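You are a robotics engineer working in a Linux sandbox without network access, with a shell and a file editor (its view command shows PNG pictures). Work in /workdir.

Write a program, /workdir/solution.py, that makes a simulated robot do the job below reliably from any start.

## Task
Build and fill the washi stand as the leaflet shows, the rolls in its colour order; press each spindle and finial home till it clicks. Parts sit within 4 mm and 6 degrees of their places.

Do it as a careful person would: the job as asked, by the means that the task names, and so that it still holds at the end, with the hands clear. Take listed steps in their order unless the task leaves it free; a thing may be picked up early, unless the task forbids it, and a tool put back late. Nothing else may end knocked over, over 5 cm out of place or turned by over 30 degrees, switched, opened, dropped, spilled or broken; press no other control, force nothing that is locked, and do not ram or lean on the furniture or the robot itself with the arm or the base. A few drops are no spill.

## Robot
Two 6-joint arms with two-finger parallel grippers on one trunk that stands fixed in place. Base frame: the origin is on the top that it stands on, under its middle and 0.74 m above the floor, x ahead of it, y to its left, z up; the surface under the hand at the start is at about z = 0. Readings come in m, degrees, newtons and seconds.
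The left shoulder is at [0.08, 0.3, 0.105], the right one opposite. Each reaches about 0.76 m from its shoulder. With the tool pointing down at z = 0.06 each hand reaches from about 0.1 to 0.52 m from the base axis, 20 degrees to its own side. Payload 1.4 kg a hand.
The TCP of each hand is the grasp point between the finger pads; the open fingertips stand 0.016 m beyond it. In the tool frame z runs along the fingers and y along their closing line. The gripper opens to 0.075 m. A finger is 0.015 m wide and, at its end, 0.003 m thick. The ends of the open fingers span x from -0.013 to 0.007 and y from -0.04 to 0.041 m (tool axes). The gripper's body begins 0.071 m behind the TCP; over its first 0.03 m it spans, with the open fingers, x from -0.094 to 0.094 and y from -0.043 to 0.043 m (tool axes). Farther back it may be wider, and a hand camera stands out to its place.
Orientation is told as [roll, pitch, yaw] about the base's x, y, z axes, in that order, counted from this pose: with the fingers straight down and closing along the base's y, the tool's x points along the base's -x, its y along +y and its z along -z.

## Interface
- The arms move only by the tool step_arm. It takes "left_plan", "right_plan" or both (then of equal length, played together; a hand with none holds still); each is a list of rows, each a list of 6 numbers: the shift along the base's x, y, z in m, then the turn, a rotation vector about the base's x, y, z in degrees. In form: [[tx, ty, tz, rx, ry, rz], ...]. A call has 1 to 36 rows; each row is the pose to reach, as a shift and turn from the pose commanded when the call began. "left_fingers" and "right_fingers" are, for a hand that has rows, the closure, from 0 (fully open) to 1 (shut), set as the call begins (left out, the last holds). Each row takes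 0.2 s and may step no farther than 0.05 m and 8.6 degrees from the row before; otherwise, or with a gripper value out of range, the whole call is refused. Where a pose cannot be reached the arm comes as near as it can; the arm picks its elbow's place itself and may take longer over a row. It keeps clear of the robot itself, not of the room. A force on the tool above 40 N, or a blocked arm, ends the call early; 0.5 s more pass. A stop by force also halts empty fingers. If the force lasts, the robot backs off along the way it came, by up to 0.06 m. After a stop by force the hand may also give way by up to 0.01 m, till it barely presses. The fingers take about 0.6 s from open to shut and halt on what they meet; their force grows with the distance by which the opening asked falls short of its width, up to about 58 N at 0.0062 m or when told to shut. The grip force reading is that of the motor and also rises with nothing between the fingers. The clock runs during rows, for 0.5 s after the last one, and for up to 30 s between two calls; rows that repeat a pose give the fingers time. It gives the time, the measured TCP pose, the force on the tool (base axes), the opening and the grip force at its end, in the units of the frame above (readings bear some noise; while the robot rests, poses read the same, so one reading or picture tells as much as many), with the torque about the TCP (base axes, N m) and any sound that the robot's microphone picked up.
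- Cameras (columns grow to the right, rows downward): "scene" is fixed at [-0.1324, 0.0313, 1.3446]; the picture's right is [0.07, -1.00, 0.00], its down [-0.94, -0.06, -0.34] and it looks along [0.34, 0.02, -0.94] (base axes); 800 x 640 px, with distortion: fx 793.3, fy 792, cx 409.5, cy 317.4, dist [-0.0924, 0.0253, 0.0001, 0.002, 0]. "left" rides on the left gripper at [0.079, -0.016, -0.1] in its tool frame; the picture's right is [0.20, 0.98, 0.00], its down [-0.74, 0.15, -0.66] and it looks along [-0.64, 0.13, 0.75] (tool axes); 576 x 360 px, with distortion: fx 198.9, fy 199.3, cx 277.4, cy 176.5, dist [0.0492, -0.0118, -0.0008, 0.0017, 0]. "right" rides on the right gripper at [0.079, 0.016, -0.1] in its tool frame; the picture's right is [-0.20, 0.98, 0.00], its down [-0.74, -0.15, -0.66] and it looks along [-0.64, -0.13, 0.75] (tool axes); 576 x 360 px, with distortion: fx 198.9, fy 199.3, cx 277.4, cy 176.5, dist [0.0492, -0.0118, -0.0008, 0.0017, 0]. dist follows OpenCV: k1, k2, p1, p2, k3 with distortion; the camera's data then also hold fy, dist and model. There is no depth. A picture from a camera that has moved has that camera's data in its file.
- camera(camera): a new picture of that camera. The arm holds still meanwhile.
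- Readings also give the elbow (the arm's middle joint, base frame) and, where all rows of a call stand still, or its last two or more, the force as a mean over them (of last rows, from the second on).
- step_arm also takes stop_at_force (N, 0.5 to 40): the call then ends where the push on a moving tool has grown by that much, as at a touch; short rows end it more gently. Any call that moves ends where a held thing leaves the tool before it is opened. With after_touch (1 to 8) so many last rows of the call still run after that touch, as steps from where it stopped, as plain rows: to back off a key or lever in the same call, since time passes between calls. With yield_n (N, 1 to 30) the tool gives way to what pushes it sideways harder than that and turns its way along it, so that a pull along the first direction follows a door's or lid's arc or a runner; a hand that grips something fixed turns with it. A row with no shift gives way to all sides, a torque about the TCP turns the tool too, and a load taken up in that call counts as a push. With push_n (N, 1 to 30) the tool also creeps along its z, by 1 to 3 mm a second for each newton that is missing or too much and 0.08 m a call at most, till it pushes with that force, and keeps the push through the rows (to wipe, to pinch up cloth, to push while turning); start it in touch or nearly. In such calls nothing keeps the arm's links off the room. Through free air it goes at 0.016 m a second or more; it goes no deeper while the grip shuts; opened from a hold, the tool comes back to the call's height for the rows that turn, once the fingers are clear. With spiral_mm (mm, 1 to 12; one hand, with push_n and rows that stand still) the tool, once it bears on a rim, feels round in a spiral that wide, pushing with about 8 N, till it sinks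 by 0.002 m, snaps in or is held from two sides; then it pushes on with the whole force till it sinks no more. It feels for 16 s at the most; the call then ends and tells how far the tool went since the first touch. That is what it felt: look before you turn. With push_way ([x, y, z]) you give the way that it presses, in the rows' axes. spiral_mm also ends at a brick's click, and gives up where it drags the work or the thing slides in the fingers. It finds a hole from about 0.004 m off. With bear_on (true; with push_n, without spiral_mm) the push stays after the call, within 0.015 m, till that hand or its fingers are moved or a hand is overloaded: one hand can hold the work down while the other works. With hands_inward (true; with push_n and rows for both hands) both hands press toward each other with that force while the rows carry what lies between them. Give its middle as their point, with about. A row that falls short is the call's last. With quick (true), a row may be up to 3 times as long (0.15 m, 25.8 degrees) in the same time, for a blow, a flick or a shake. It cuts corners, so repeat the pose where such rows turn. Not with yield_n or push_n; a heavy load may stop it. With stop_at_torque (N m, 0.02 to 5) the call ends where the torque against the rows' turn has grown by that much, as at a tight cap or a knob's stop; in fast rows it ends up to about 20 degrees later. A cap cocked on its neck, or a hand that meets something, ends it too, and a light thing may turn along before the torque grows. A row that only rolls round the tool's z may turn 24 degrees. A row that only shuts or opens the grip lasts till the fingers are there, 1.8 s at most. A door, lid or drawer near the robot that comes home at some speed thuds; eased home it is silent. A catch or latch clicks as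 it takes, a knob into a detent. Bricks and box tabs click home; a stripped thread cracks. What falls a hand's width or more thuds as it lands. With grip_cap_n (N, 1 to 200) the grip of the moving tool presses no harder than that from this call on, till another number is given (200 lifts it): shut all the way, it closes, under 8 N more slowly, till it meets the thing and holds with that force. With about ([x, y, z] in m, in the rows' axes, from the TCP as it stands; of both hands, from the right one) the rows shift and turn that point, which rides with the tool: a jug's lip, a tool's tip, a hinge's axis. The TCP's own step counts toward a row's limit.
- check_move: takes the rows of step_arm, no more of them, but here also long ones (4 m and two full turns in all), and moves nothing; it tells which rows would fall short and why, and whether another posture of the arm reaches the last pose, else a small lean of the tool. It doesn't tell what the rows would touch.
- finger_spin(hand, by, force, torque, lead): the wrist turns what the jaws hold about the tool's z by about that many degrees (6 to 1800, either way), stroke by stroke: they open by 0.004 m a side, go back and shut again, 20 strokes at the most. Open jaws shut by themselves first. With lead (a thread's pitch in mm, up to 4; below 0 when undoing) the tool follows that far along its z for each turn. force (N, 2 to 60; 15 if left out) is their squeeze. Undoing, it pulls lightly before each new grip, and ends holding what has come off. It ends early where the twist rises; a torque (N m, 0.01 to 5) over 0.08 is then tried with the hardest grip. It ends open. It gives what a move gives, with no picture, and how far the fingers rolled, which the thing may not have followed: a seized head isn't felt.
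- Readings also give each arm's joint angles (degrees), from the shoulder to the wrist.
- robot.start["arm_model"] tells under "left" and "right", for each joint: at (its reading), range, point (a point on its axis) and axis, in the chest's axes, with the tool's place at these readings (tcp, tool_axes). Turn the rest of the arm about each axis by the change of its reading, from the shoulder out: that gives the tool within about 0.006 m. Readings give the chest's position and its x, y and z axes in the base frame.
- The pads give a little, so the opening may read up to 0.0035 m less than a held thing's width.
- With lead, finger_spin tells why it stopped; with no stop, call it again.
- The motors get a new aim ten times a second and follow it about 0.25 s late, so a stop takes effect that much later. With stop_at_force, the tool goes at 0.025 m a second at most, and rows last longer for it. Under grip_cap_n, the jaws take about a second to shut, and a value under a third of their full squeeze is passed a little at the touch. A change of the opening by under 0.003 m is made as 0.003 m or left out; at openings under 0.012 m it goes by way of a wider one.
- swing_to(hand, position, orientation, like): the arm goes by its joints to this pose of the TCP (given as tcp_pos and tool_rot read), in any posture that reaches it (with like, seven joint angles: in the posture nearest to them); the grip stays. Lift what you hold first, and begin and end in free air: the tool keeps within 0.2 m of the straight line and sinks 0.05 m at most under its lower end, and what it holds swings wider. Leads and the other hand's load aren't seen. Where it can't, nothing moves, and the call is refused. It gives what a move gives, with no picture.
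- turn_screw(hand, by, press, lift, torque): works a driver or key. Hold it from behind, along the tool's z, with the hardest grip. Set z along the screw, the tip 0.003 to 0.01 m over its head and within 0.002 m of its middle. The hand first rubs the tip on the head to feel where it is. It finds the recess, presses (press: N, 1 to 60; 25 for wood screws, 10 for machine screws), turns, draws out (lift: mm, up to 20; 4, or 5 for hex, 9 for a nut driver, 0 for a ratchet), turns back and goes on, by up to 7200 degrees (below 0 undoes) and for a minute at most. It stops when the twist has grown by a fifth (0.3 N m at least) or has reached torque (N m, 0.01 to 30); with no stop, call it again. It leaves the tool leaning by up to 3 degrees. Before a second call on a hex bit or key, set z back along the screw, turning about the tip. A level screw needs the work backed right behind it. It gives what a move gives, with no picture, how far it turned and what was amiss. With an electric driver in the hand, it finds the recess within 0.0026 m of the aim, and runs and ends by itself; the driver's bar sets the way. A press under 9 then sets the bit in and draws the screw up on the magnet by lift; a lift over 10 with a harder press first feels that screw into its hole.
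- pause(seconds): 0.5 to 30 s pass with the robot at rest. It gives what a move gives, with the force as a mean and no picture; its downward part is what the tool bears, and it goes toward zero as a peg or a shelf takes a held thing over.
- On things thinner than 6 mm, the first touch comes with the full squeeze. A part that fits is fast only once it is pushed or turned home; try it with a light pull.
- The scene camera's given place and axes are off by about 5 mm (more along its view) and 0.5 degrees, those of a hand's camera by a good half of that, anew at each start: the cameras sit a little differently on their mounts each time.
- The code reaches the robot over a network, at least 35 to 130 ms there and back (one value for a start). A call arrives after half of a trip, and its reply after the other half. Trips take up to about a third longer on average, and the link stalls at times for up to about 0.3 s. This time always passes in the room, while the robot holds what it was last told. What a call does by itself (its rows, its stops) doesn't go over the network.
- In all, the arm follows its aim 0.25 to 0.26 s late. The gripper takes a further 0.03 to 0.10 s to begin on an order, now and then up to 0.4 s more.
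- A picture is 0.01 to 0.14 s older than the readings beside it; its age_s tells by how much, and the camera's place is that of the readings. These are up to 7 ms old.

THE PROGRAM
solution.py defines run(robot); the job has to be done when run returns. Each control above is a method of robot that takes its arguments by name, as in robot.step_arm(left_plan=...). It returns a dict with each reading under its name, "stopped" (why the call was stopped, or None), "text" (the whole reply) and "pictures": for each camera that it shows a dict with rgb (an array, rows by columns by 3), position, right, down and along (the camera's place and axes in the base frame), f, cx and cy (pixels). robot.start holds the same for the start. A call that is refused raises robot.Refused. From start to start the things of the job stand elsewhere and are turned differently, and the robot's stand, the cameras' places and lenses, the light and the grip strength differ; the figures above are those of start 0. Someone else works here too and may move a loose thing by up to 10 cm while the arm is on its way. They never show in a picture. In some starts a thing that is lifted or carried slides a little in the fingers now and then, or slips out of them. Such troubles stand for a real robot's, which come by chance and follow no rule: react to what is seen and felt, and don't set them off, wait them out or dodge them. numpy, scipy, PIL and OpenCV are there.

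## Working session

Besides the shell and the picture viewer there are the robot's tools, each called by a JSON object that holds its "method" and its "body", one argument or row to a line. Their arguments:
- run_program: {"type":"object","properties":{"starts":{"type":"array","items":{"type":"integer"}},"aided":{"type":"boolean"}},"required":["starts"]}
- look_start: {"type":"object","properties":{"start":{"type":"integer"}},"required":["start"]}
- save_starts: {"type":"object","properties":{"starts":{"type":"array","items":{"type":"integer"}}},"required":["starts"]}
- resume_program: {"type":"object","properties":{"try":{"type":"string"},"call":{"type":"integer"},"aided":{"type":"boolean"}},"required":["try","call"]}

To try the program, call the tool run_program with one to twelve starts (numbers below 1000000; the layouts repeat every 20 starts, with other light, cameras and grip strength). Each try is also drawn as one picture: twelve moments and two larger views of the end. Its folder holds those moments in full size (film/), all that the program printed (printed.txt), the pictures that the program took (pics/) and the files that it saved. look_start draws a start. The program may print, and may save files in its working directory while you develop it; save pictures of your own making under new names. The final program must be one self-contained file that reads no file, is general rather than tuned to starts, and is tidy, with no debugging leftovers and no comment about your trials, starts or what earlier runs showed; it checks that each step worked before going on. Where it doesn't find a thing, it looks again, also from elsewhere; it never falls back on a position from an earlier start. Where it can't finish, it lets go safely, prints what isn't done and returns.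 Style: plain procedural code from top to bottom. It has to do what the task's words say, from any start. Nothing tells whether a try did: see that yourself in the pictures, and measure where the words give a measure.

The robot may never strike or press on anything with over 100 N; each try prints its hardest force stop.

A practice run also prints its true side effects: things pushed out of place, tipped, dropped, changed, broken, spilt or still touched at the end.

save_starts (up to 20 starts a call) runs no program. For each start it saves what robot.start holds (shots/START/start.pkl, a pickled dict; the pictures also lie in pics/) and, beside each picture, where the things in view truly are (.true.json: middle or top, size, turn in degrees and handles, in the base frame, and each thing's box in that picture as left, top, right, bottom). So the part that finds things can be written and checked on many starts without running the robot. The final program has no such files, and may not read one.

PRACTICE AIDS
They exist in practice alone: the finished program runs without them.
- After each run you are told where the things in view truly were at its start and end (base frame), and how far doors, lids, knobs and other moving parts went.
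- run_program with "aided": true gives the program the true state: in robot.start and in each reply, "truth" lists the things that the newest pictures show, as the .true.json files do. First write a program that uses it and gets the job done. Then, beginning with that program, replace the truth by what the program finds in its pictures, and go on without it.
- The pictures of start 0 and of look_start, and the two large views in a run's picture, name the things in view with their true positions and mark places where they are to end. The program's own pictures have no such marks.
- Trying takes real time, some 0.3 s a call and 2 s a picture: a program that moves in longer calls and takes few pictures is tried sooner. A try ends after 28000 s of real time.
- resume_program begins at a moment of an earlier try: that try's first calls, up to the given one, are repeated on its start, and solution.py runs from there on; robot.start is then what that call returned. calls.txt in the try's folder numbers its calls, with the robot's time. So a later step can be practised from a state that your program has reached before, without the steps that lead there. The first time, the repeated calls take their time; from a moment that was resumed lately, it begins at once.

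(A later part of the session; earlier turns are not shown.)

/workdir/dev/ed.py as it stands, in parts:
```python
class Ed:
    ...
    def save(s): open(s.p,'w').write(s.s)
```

{"method": "run_program", "body": {
  "starts": [220,221,222,223,224,225,226,227,228,229]
}}

```text
start 220: the program ran to its end; ended at 950 s after 623 calls; force stops 0; side effects: none; picture: runs/043_start220/film.png
truly, at the start (base frame, m): pink washi roll middle [0.393, 0.138, 0.015], turned 109.0 degrees; red washi roll middle [0.471, 0.395, 0.013], turned 11.0 degrees; orange washi roll middle [0.357, -0.281, 0.015], turned 11.0 degrees; yellow washi roll middle [0.27, 0.222, 0.015], turned 132.0 degrees; green washi roll middle [0.494, -0.128, 0.015], turned -5.0 degrees; teal washi roll middle [0.398, -0.024, 0.015], turned -98.0 degrees; blue washi roll middle [0.196, 0.231, 0.012], turned -16.0 degrees; purple washi roll middle [0.171, -0.037, 0.008], turned -93.0 degrees; black washi roll middle [0.273, -0.295, 0.013], turned 31.0 degrees; white washi roll middle [0.459, 0.241, 0.015], turned -8.0 degrees; short beech spindle middle [0.433, -0.133, 0.02], turned -89.0 degrees; medium beech spindle middle [0.375, 0.254, 0.02], turned -164.0 degrees; walnut finial middle [0.109, -0.116, 0.012], turned 28.0 degrees; tall beech spindle middle [0.475, 0.05, 0.06], turned 90.0 degrees; walnut finial middle [0.37, -0.111, 0.019], turned 83.0 degrees; tape project board middle [0.37, 0.05, 0.012], turned -90.0 degrees
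truly, at the end (base frame, m): pink washi roll middle [0.294, 0.129, 0.037], turned -50.0 degrees; red washi roll middle [0.294, 0.129, 0.052], turned -49.0 degrees; orange washi roll middle [0.295, 0.049, 0.037], turned 71.0 degrees; yellow washi roll middle [0.294, 0.051, 0.052], turned 102.0 degrees; green washi roll middle [0.294, 0.049, 0.067], turned -105.0 degrees; teal washi roll middle [0.294, -0.029, 0.037], turned 142.0 degrees; blue washi roll middle [0.294, -0.027, 0.052], turned 163.0 degrees; purple washi roll middle [0.294, -0.029, 0.067], turned 117.0 degrees; black washi roll middle [0.295, -0.027, 0.082], turned 171.0 degrees; white washi roll middle [0.294, -0.027, 0.097], turned -49.0 degrees; walnut finial middle [0.295, -0.028, 0.12], turned 6.0 degrees; walnut finial middle [0.295, 0.05, 0.09], turned -155.0 degrees; tall beech spindle middle [0.295, -0.028, 0.066], turned 60.0 degrees; walnut finial middle [0.295, 0.128, 0.075], turned 103.0 degrees; marble base middle [0.295, 0.05, 0.018], turned -90.0 degrees; folded red t-shirt middle [0.2, -0.687, 0.035], turned -89.0 degrees
short: the fingers do not get down round it
finial 3: it has slid to the fingertips
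The stand is built and filled.

start 221: the program ran to its end; ended at 926 s after 611 calls; force stops 0; side effects: none; picture: runs/043_start221/film.png
truly, at the start (base frame, m): pink washi roll middle [0.327, -0.181, 0.015], turned 123.0 degrees; red washi roll middle [0.326, 0.359, 0.011], turned -148.0 degrees; orange washi roll middle [0.142, -0.062, 0.011], turned 66.0 degrees; yellow washi roll middle [0.15, 0.178, 0.012], turned 50.0 degrees; green washi roll middle [0.453, -0.211, 0.015], turned 156.0 degrees; teal washi roll middle [0.376, 0.15, 0.015], turned -29.0 degrees; blue washi roll middle [0.251, 0.355, 0.012], turned 69.0 degrees; purple washi roll middle [0.223, -0.32, 0.015], turned 120.0 degrees; black washi roll middle [0.023, -0.143, 0.008], turned 73.0 degrees; white washi roll middle [0.3, 0.18, 0.015], turned -75.0 degrees; short beech spindle middle [0.466, 0.049, 0.02], turned -19.0 degrees; walnut finial middle [0.436, 0.336, 0.019], turned -36.0 degrees; medium beech spindle middle [0.473, 0.003, 0.02], turned 161.0 degrees; walnut finial middle [0.223, -0.157, 0.019], turned -151.0 degrees; tall beech spindle middle [0.425, 0.0, 0.06], turned 90.0 degrees; walnut finial middle [0.376, -0.029, 0.019], turned 85.0 degrees
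truly, at the end (base frame, m): pink washi roll middle [0.244, 0.077, 0.037], turned 23.0 degrees; red washi roll middle [0.245, 0.079, 0.052], turned 71.0 degrees; orange washi roll middle [0.244, 0.001, 0.037], turned -107.0 degrees; yellow washi roll middle [0.245, 0.001, 0.052], turned 0.0 degrees; green washi roll middle [0.244, -0.001, 0.067], turned -155.0 degrees; teal washi roll middle [0.245, -0.077, 0.037], turned 70.0 degrees; blue washi roll middle [0.245, -0.079, 0.052], turned -72.0 degrees; purple washi roll middle [0.244, -0.079, 0.067], turned 169.0 degrees; black washi roll middle [0.244, -0.079, 0.082], turned -165.0 degrees; white washi roll middle [0.244, -0.078, 0.097], turned -95.0 degrees; walnut finial middle [0.245, -0.078, 0.12], turned -116.0 degrees; walnut finial middle [0.245, 0.0, 0.09], turned 90.0 degrees; walnut finial middle [0.245, 0.078, 0.075], turned 179.0 degrees; marble base middle [0.245, 0.0, 0.018], turned -90.0 degrees; tape project board middle [0.32, 0.0, 0.012], turned -90.0 degrees; folded red t-shirt middle [0.15, -0.737, 0.035], turned -89.0 degrees
The stand is built and filled.

start 222: the program ran to its end; ended at 839 s after 597 calls; force stops 0; side effects: none; picture: runs/043_start222/film.png
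truly, at the start (base frame, m): pink washi roll middle [0.35, -0.13, 0.015], turned 164.0 degrees; red washi roll middle [0.385, 0.409, 0.011], turned 169.0 degrees; orange washi roll middle [0.107, -0.15, 0.008], turned -76.0 degrees; yellow washi roll middle [0.536, 0.347, 0.013], turned 56.0 degrees; green washi roll middle [0.418, -0.036, 0.015], turned -112.0 degrees; teal washi roll middle [0.496, 0.27, 0.015], turned 28.0 degrees; blue washi roll middle [0.236, 0.319, 0.015], turned -127.0 degrees; purple washi roll middle [0.35, -0.289, 0.015], turned -16.0 degrees; black washi roll middle [0.198, -0.237, 0.012], turned 68.0 degrees; white washi roll middle [0.35, 0.23, 0.015], turned -75.0 degrees; short beech spindle middle [0.375, 0.166, 0.02], turned 179.0 degrees; walnut finial middle [0.341, 0.331, 0.019], turned 63.0 degrees; medium beech spindle middle [0.423, -0.141, 0.02], turned -168.0 degrees; walnut finial middle [0.198, -0.037, 0.016], turned 154.0 degrees; tall beech spindle middle [0.475, 0.05, 0.06], turned 90.0 degrees; walnut finial middle [0.492, -0.076, 0.019], turned 84.0 degrees
truly, at the end (base frame, m): pink washi roll middle [0.295, 0.129, 0.037], turned 52.0 degrees; red washi roll middle [0.295, 0.128, 0.052], turned 37.0 degrees; orange washi roll middle [0.294, 0.051, 0.037], turned 94.0 degrees; yellow washi roll middle [0.294, 0.05, 0.052], turned -14.0 degrees; green washi roll middle [0.296, 0.049, 0.067], turned -83.0 degrees; teal washi roll middle [0.295, -0.028, 0.037], turned -32.0 degrees; blue washi roll middle [0.294, -0.028, 0.052], turned 173.0 degrees; purple washi roll middle [0.294, -0.029, 0.067], turned -56.0 degrees; black washi roll middle [0.294, -0.029, 0.082], turned -122.0 degrees; white washi roll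 middle [0.294, -0.028, 0.097], turned 14.0 degrees; walnut finial middle [0.295, -0.028, 0.12], turned 131.0 degrees; walnut finial middle [0.295, 0.128, 0.075], turned 163.0 degrees; walnut finial middle [0.295, 0.05, 0.09], turned 60.0 degrees; marble base middle [0.295, 0.05, 0.018], turned -90.0 degrees; folded red t-shirt middle [0.2, -0.687, 0.035], turned -89.0 degrees; folded green t-shirt middle [0.208, -0.686, 0.014], turned -91.0 degrees
medium: it is not where it was
The stand is built and filled.

start 223: the program ran to its end; ended at 894 s after 576 calls; force stops 0; side effects: none; picture: runs/043_start223/film.png
truly, at the start (base frame, m): pink washi roll middle [0.36, -0.212, 0.015], turned 174.0 degrees; red washi roll middle [0.195, 0.14, 0.012], turned -90.0 degrees; orange washi roll middle [0.202, -0.142, 0.013], turned 82.0 degrees; yellow washi roll middle [0.256, 0.305, 0.012], turned -42.0 degrees; green washi roll middle [0.49, -0.192, 0.015], turned 144.0 degrees; teal washi roll middle [0.419, 0.108, 0.015], turned -91.0 degrees; blue washi roll middle [0.374, 0.285, 0.015], turned 17.0 degrees; black washi roll middle [0.383, -0.303, 0.015], turned -130.0 degrees; white washi roll middle [0.35, 0.13, 0.015], turned -75.0 degrees; short beech spindle middle [0.368, -0.152, 0.02], turned 177.0 degrees; walnut finial middle [0.26, 0.116, 0.019], turned -173.0 degrees; medium beech spindle middle [0.392, 0.055, 0.02], turned -168.0 degrees; walnut finial middle [0.268, -0.466, 0.012], turned 34.0 degrees; tall beech spindle middle [0.475, -0.05, 0.06], turned 90.0 degrees; walnut finial middle [0.486, -0.267, 0.019], turned 92.0 degrees; tape project board middle [0.37, -0.05, 0.012], turned -90.0 degrees
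truly, at the end (base frame, m): pink washi roll middle [0.294, 0.027, 0.037], turned 65.0 degrees; red washi roll middle [0.297, 0.027, 0.052], turned -41.0 degrees; orange washi roll middle [0.294, -0.051, 0.037], turned -42.0 degrees; yellow washi roll middle [0.296, -0.05, 0.052], turned -24.0 degrees; green washi roll middle [0.294, -0.051, 0.067], turned -175.0 degrees; teal washi roll middle [0.294, -0.129, 0.037], turned -49.0 degrees; blue washi roll middle [0.295, -0.127, 0.052], turned -1.0 degrees; purple washi roll middle [0.295, -0.128, 0.067], turned 29.0 degrees; black washi roll middle [0.296, -0.128, 0.082], turned 41.0 degrees; white washi roll middle [0.296, -0.128, 0.097], turned -94.0 degrees; short beech spindle middle [0.295, 0.028, 0.044], turned 170.0 degrees; walnut finial middle [0.295, 0.028, 0.075], turned -40.0 degrees; walnut finial middle [0.295, -0.128, 0.12], turned -28.0 degrees; walnut finial middle [0.295, -0.05, 0.09], turned 143.0 degrees; marble base middle [0.295, -0.05, 0.018], turned -90.0 degrees; tape project board middle [0.37, -0.05, 0.012], turned -90.0 degrees
orange: it is not where it was
blue: it sits too badly in the fingers
The stand is built and filled.

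start 224: the program ran to its end; ended at 824 s after 585 calls; force stops 0; side effects: none; picture: runs/043_start224/film.png
truly, at the start (base frame, m): pink washi roll middle [0.35, -0.23, 0.015], turned 164.0 degrees; red washi roll middle [0.268, 0.117, 0.015], turned 174.0 degrees; orange washi roll middle [0.369, -0.33, 0.015], turned -85.0 degrees; yellow washi roll middle [0.266, 0.249, 0.015], turned 47.0 degrees; green washi roll middle [0.494, -0.199, 0.015], turned 68.0 degrees; teal washi roll middle [0.355, 0.165, 0.015], turned 129.0 degrees; blue washi roll middle [0.202, 0.175, 0.013], turned 9.0 degrees; purple washi roll middle [0.381, -0.409, 0.011], turned 20.0 degrees; black washi roll middle [0.305, -0.326, 0.015], turned -161.0 degrees; white washi roll middle [0.403, -0.005, 0.015], turned -135.0 degrees; short beech spindle middle [0.41, -0.258, 0.02], turned 125.0 degrees; walnut finial middle [0.511, 0.301, 0.016], turned -154.0 degrees; medium beech spindle middle [0.465, 0.078, 0.02], turned -129.0 degrees; walnut finial middle [0.232, -0.381, 0.019], turned 25.0 degrees; tall beech spindle middle [0.475, -0.05, 0.06], turned 90.0 degrees; walnut finial middle [0.392, -0.112, 0.019], turned 78.0 degrees
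truly, at the end (base frame, m): pink washi roll middle [0.294, 0.027, 0.037], turned 66.0 degrees; red washi roll middle [0.296, 0.028, 0.052], turned 14.0 degrees; orange washi roll middle [0.294, -0.051, 0.037], turned -25.0 degrees; yellow washi roll middle [0.295, -0.051, 0.052], turned -124.0 degrees; green washi roll middle [0.296, -0.05, 0.067], turned 75.0 degrees; teal washi roll middle [0.294, -0.127, 0.037], turned 83.0 degrees; blue washi roll middle [0.295, -0.126, 0.052], turned -60.0 degrees; purple washi roll middle [0.294, -0.127, 0.067], turned 151.0 degrees; black washi roll middle [0.295, -0.128, 0.082], turned 10.0 degrees; white washi roll middle [0.294, -0.129, 0.097], turned 95.0 degrees; walnut finial middle [0.295, -0.128, 0.12], turned 92.0 degrees; walnut finial middle [0.295, 0.028, 0.075], turned 96.0 degrees; tall beech spindle middle [0.295, -0.128, 0.066], turned 71.0 degrees; walnut finial middle [0.295, -0.05, 0.09], turned -42.0 degrees; marble base middle [0.295, -0.05, 0.018], turned -90.0 degrees; tape project board middle [0.37, -0.05, 0.012], turned -90.0 degrees
The stand is built and filled.

start 225: the program ran to its end; ended at 829 s after 583 calls; force stops 0; side effects: none; picture: runs/043_start225/film.png
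truly, at the start (base frame, m): pink washi roll middle [0.355, -0.213, 0.015], turned 29.0 degrees; red washi roll middle [0.409, 0.238, 0.015], turned 1.0 degrees; orange washi roll middle [0.229, -0.317, 0.015], turned -12.0 degrees; yellow washi roll middle [0.244, 0.182, 0.015], turned -1.0 degrees; green washi roll middle [0.388, -0.12, 0.015], turned -124.0 degrees; teal washi roll middle [0.496, 0.146, 0.015], turned -63.0 degrees; blue washi roll middle [0.201, -0.071, 0.013], turned -12.0 degrees; purple washi roll middle [0.271, -0.408, 0.011], turned -85.0 degrees; black washi roll middle [0.306, -0.3, 0.015], turned -178.0 degrees; white washi roll middle [0.35, 0.13, 0.015], turned -75.0 degrees; short beech spindle middle [0.379, 0.002, 0.02], turned 0.0 degrees; walnut finial middle [0.233, 0.304, 0.015], turned -134.0 degrees; medium beech spindle middle [0.428, 0.054, 0.02], turned 152.0 degrees; walnut finial middle [0.428, -0.339, 0.019], turned 165.0 degrees; tall beech spindle middle [0.475, -0.05, 0.06], turned 90.0 degrees; walnut finial middle [0.395, -0.05, 0.019], turned 90.0 degrees
truly, at the end (base frame, m): pink washi roll middle [0.294, 0.027, 0.037], turned -81.0 degrees; red washi roll middle [0.294, 0.029, 0.052], turned -49.0 degrees; orange washi roll middle [0.294, -0.051, 0.037], turned -161.0 degrees; yellow washi roll middle [0.294, -0.049, 0.052], turned -21.0 degrees; green washi roll middle [0.294, -0.05, 0.067], turned -94.0 degrees; teal washi roll middle [0.297, -0.128, 0.037], turned -113.0 degrees; blue washi roll middle [0.295, -0.127, 0.052], turned -68.0 degrees; purple washi roll middle [0.294, -0.128, 0.067], turned -15.0 degrees; black washi roll middle [0.295, -0.129, 0.082], turned -128.0 degrees; white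 washi roll middle [0.294, -0.128, 0.097], turned -84.0 degrees; walnut finial middle [0.295, -0.05, 0.09], turned -61.0 degrees; walnut finial middle [0.295, -0.128, 0.12], turned -139.0 degrees; tall beech spindle middle [0.295, -0.128, 0.066], turned 71.0 degrees; walnut finial middle [0.295, 0.028, 0.075], turned 101.0 degrees; marble base middle [0.295, -0.05, 0.018], turned -90.0 degrees; tape project board middle [0.37, -0.05, 0.012], turned -90.0 degrees
The stand is built and filled.

start 226: the program ran to its end; ended at 916 s after 632 calls; force stops 0; side effects: none; picture: runs/043_start226/film.png
truly, at the start (base frame, m): pink washi roll middle [0.3, -0.23, 0.015], turned 164.0 degrees; red washi roll middle [0.3, 0.241, 0.015], turned 14.0 degrees; orange washi roll middle [0.343, -0.455, 0.008], turned 34.0 degrees; yellow washi roll middle [0.223, 0.151, 0.015], turned 6.0 degrees; green washi roll middle [0.438, -0.261, 0.015], turned -165.0 degrees; teal washi roll middle [0.367, 0.117, 0.015], turned 144.0 degrees; blue washi roll middle [0.418, 0.296, 0.013], turned -122.0 degrees; black washi roll middle [0.314, -0.35, 0.015], turned 114.0 degrees; white washi roll middle [0.341, -0.006, 0.015], turned -152.0 degrees; short beech spindle middle [0.425, 0.077, 0.02], turned -91.0 degrees; walnut finial middle [0.144, 0.093, 0.015], turned -115.0 degrees; medium beech spindle middle [0.327, -0.118, 0.02], turned 175.0 degrees; walnut finial middle [0.239, -0.326, 0.019], turned 115.0 degrees; tall beech spindle middle [0.425, -0.05, 0.06], turned 90.0 degrees; walnut finial middle [0.361, -0.177, 0.019], turned 65.0 degrees; washi stand leaflet middle [0.592, -0.101, 0.133], turned -91.0 degrees
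truly, at the end (base frame, m): pink washi roll middle [0.246, 0.027, 0.037], turned -155.0 degrees; red washi roll middle [0.247, 0.027, 0.052], turned -175.0 degrees; orange washi roll middle [0.246, -0.052, 0.037], turned -37.0 degrees; yellow washi roll middle [0.246, -0.052, 0.052], turned -142.0 degrees; green washi roll middle [0.246, -0.052, 0.067], turned 28.0 degrees; teal washi roll middle [0.248, -0.13, 0.037], turned 143.0 degrees; blue washi roll middle [0.249, -0.128, 0.052], turned -109.0 degrees; purple washi roll middle [0.247, -0.13, 0.067], turned 37.0 degrees; black washi roll middle [0.247, -0.129, 0.082], turned -174.0 degrees; white washi roll middle [0.247, -0.13, 0.097], turned 81.0 degrees; short beech spindle middle [0.246, 0.027, 0.044], turned -105.0 degrees; walnut finial middle [0.248, -0.129, 0.12], turned -74.0 degrees; medium beech spindle middle [0.247, -0.051, 0.051], turned -177.0 degrees; walnut finial middle [0.246, 0.027, 0.075], turned -51.0 degrees; tall beech spindle middle [0.248, -0.129, 0.066], turned 84.0 degrees; walnut finial middle [0.247, -0.051, 0.09], turned -44.0 degrees
short: it is not where it was
The stand is built and filled.

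start 227: the program ran to its end; ended at 872 s after 579 calls; force stops 0; side effects: none; picture: runs/043_start227/film.png
truly, at the start (base frame, m): pink washi roll middle [0.353, -0.186, 0.015], turned 173.0 degrees; red washi roll middle [0.411, 0.269, 0.015], turned 73.0 degrees; orange washi roll middle [0.157, -0.153, 0.014], turned 75.0 degrees; yellow washi roll middle [0.257, 0.358, 0.011], turned -163.0 degrees; green washi roll middle [0.433, -0.147, 0.015], turned -36.0 degrees; teal washi roll middle [0.404, 0.16, 0.015], turned 126.0 degrees; blue washi roll middle [0.217, 0.226, 0.015], turned -56.0 degrees; purple washi roll middle [0.157, -0.286, 0.014], turned -133.0 degrees; black washi roll middle [0.301, -0.299, 0.015], turned 63.0 degrees; white washi roll middle [0.345, -0.099, 0.015], turned -178.0 degrees; short beech spindle middle [0.384, 0.096, 0.02], turned -153.0 degrees; walnut finial middle [0.485, 0.312, 0.017], turned -102.0 degrees; medium beech spindle middle [0.321, 0.147, 0.02], turned 138.0 degrees; walnut finial middle [0.304, -0.412, 0.012], turned -44.0 degrees; tall beech spindle middle [0.425, 0.0, 0.06], turned 90.0 degrees; walnut finial middle [0.337, 0.062, 0.019], turned -61.0 degrees
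truly, at the end (base frame, m): pink washi roll middle [0.246, 0.077, 0.037], turned -148.0 degrees; red washi roll middle [0.245, 0.078, 0.052], turned -117.0 degrees; orange washi roll middle [0.245, 0.002, 0.037], turned -115.0 degrees; yellow washi roll middle [0.245, 0.0, 0.052], turned 49.0 degrees; green washi roll middle [0.245, 0.001, 0.067], turned 4.0 degrees; teal washi roll middle [0.245, -0.076, 0.037], turned 77.0 degrees; blue washi roll middle [0.246, -0.077, 0.052], turned 25.0 degrees; purple washi roll middle [0.246, -0.076, 0.067], turned -39.0 degrees; black washi roll middle [0.245, -0.078, 0.082], turned -16.0 degrees; white washi roll middle [0.245, -0.078, 0.097], turned -178.0 degrees; walnut finial middle [0.245, 0.0, 0.09], turned -165.0 degrees; walnut finial middle [0.245, -0.078, 0.12], turned 17.0 degrees; tall beech spindle middle [0.245, -0.078, 0.066], turned 74.0 degrees; walnut finial middle [0.245, 0.078, 0.075], turned -51.0 degrees; marble base middle [0.245, 0.0, 0.018], turned -90.0 degrees; tape project board middle [0.32, 0.0, 0.012], turned -90.0 degrees
The stand is built and filled.

start 228: the program ran to its end; ended at 857 s after 588 calls; force stops 0; side effects: none; picture: runs/043_start228/film.png
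truly, at the start (base frame, m): pink washi roll middle [0.416, -0.317, 0.015], turned -119.0 degrees; red washi roll middle [0.152, -0.008, 0.013], turned 38.0 degrees; orange washi roll middle [0.107, -0.159, 0.008], turned -149.0 degrees; yellow washi roll middle [0.255, 0.149, 0.015], turned 6.0 degrees; green washi roll middle [0.366, -0.169, 0.015], turned -47.0 degrees; teal washi roll middle [0.426, 0.105, 0.015], turned 55.0 degrees; blue washi roll middle [0.319, 0.252, 0.012], turned -48.0 degrees; purple washi roll middle [0.358, -0.491, 0.008], turned -104.0 degrees; black washi roll middle [0.38, -0.392, 0.015], turned 122.0 degrees; white washi roll middle [0.3, 0.08, 0.015], turned -75.0 degrees; short beech spindle middle [0.349, -0.039, 0.02], turned -135.0 degrees; walnut finial middle [0.149, 0.203, 0.016], turned -153.0 degrees; medium beech spindle middle [0.385, -0.022, 0.02], turned -175.0 degrees; walnut finial middle [0.155, -0.393, 0.018], turned 147.0 degrees; tall beech spindle middle [0.425, -0.1, 0.06], turned 90.0 degrees; walnut finial middle [0.438, 0.023, 0.019], turned -128.0 degrees
truly, at the end (base frame, m): pink washi roll middle [0.246, -0.023, 0.037], turned 89.0 degrees; red washi roll middle [0.245, -0.023, 0.052], turned -17.0 degrees; orange washi roll middle [0.244, -0.101, 0.037], turned -40.0 degrees; yellow washi roll middle [0.243, -0.102, 0.052], turned -15.0 degrees; green washi roll middle [0.245, -0.101, 0.067], turned 144.0 degrees; teal washi roll middle [0.244, -0.18, 0.037], turned 74.0 degrees; blue washi roll middle [0.245, -0.177, 0.052], turned -41.0 degrees; purple washi roll middle [0.244, -0.179, 0.067], turned -14.0 degrees; black washi roll middle [0.245, -0.179, 0.082], turned 42.0 degrees; white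 washi roll middle [0.245, -0.179, 0.097], turned -85.0 degrees; walnut finial middle [0.245, -0.022, 0.075], turned 36.0 degrees; medium beech spindle middle [0.245, -0.1, 0.051], turned -170.0 degrees; walnut finial middle [0.244, -0.178, 0.12], turned -68.0 degrees; tall beech spindle middle [0.244, -0.178, 0.066], turned 89.0 degrees; walnut finial middle [0.245, -0.1, 0.09], turned -160.0 degrees; marble base middle [0.245, -0.1, 0.018], turned -90.0 degrees
purple: it is not where it was
The stand is built and filled.

start 229: the program ran to its end; ended at 905 s after 604 calls; force stops 0; side effects: none; picture: runs/043_start229/film.png
truly, at the start (base frame, m): pink washi roll middle [0.384, 0.089, 0.015], turned 77.0 degrees; red washi roll middle [0.218, 0.226, 0.015], turned -4.0 degrees; orange washi roll middle [0.422, -0.256, 0.008], turned 159.0 degrees; yellow washi roll middle [0.376, 0.501, 0.012], turned -178.0 degrees; green washi roll middle [0.402, 0.181, 0.015], turned -32.0 degrees; teal washi roll middle [0.501, 0.292, 0.015], turned 46.0 degrees; blue washi roll middle [0.215, 0.142, 0.015], turned -87.0 degrees; purple washi roll middle [0.123, -0.088, 0.008], turned 72.0 degrees; black washi roll middle [0.084, 0.091, 0.008], turned 45.0 degrees; white washi roll middle [0.386, 0.361, 0.015], turned 177.0 degrees; short beech spindle middle [0.434, 0.25, 0.02], turned 106.0 degrees; walnut finial middle [0.459, 0.393, 0.019], turned -79.0 degrees; medium beech spindle middle [0.374, 0.0, 0.02], turned 173.0 degrees; walnut finial middle [0.276, -0.159, 0.019], turned 176.0 degrees; tall beech spindle middle [0.475, 0.15, 0.06], turned 90.0 degrees; walnut finial middle [0.369, 0.269, 0.019], turned -179.0 degrees
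truly, at the end (base frame, m): pink washi roll middle [0.296, 0.228, 0.037], turned -124.0 degrees; red washi roll middle [0.294, 0.229, 0.052], turned 76.0 degrees; orange washi roll middle [0.294, 0.149, 0.037], turned 80.0 degrees; yellow washi roll middle [0.296, 0.15, 0.052], turned -19.0 degrees; green washi roll middle [0.295, 0.151, 0.067], turned 167.0 degrees; teal washi roll middle [0.295, 0.073, 0.037], turned -5.0 degrees; blue washi roll middle [0.294, 0.073, 0.052], turned -87.0 degrees; purple washi roll middle [0.294, 0.073, 0.067], turned -118.0 degrees; black washi roll middle [0.294, 0.072, 0.082], turned -144.0 degrees; white washi roll middle [0.295, 0.074, 0.097], turned -106.0 degrees; walnut finial middle [0.295, 0.15, 0.09], turned 8.0 degrees; walnut finial middle [0.295, 0.072, 0.12], turned -38.0 degrees; tall beech spindle middle [0.295, 0.072, 0.066], turned 91.0 degrees; walnut finial middle [0.295, 0.228, 0.075], turned -128.0 degrees; folded red t-shirt middle [0.2, -0.587, 0.035], turned -89.0 degrees; folded green t-shirt middle [0.208, -0.586, 0.014], turned -91.0 degrees
The stand is built and filled.
```

```bash
cd /workdir; ls runs/043_start226 runs/043_start226/film | tr '\n' ' '; ls runs/043_start226/pics | wc -l; ls runs/043_start226/pics | tail -4; python3 -c "
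from PIL import Image
im=Image.open('runs/043_start226/film.png'); im.save('/tmp/v.png')"
```

```text
runs/043_start226: calls.txt film film.png pics printed.txt solution.py  runs/043_start226/film: 00_0s.png 01_45s.png 02_74s.png 03_128s.png 04_167s.png 05_232s.png 06_294s.png 07_409s.png 08_504s.png 09_691s.png 10_809s.png 11_916s.png 240
669_right.json
669_right.png
681_right.json
681_right.png
```

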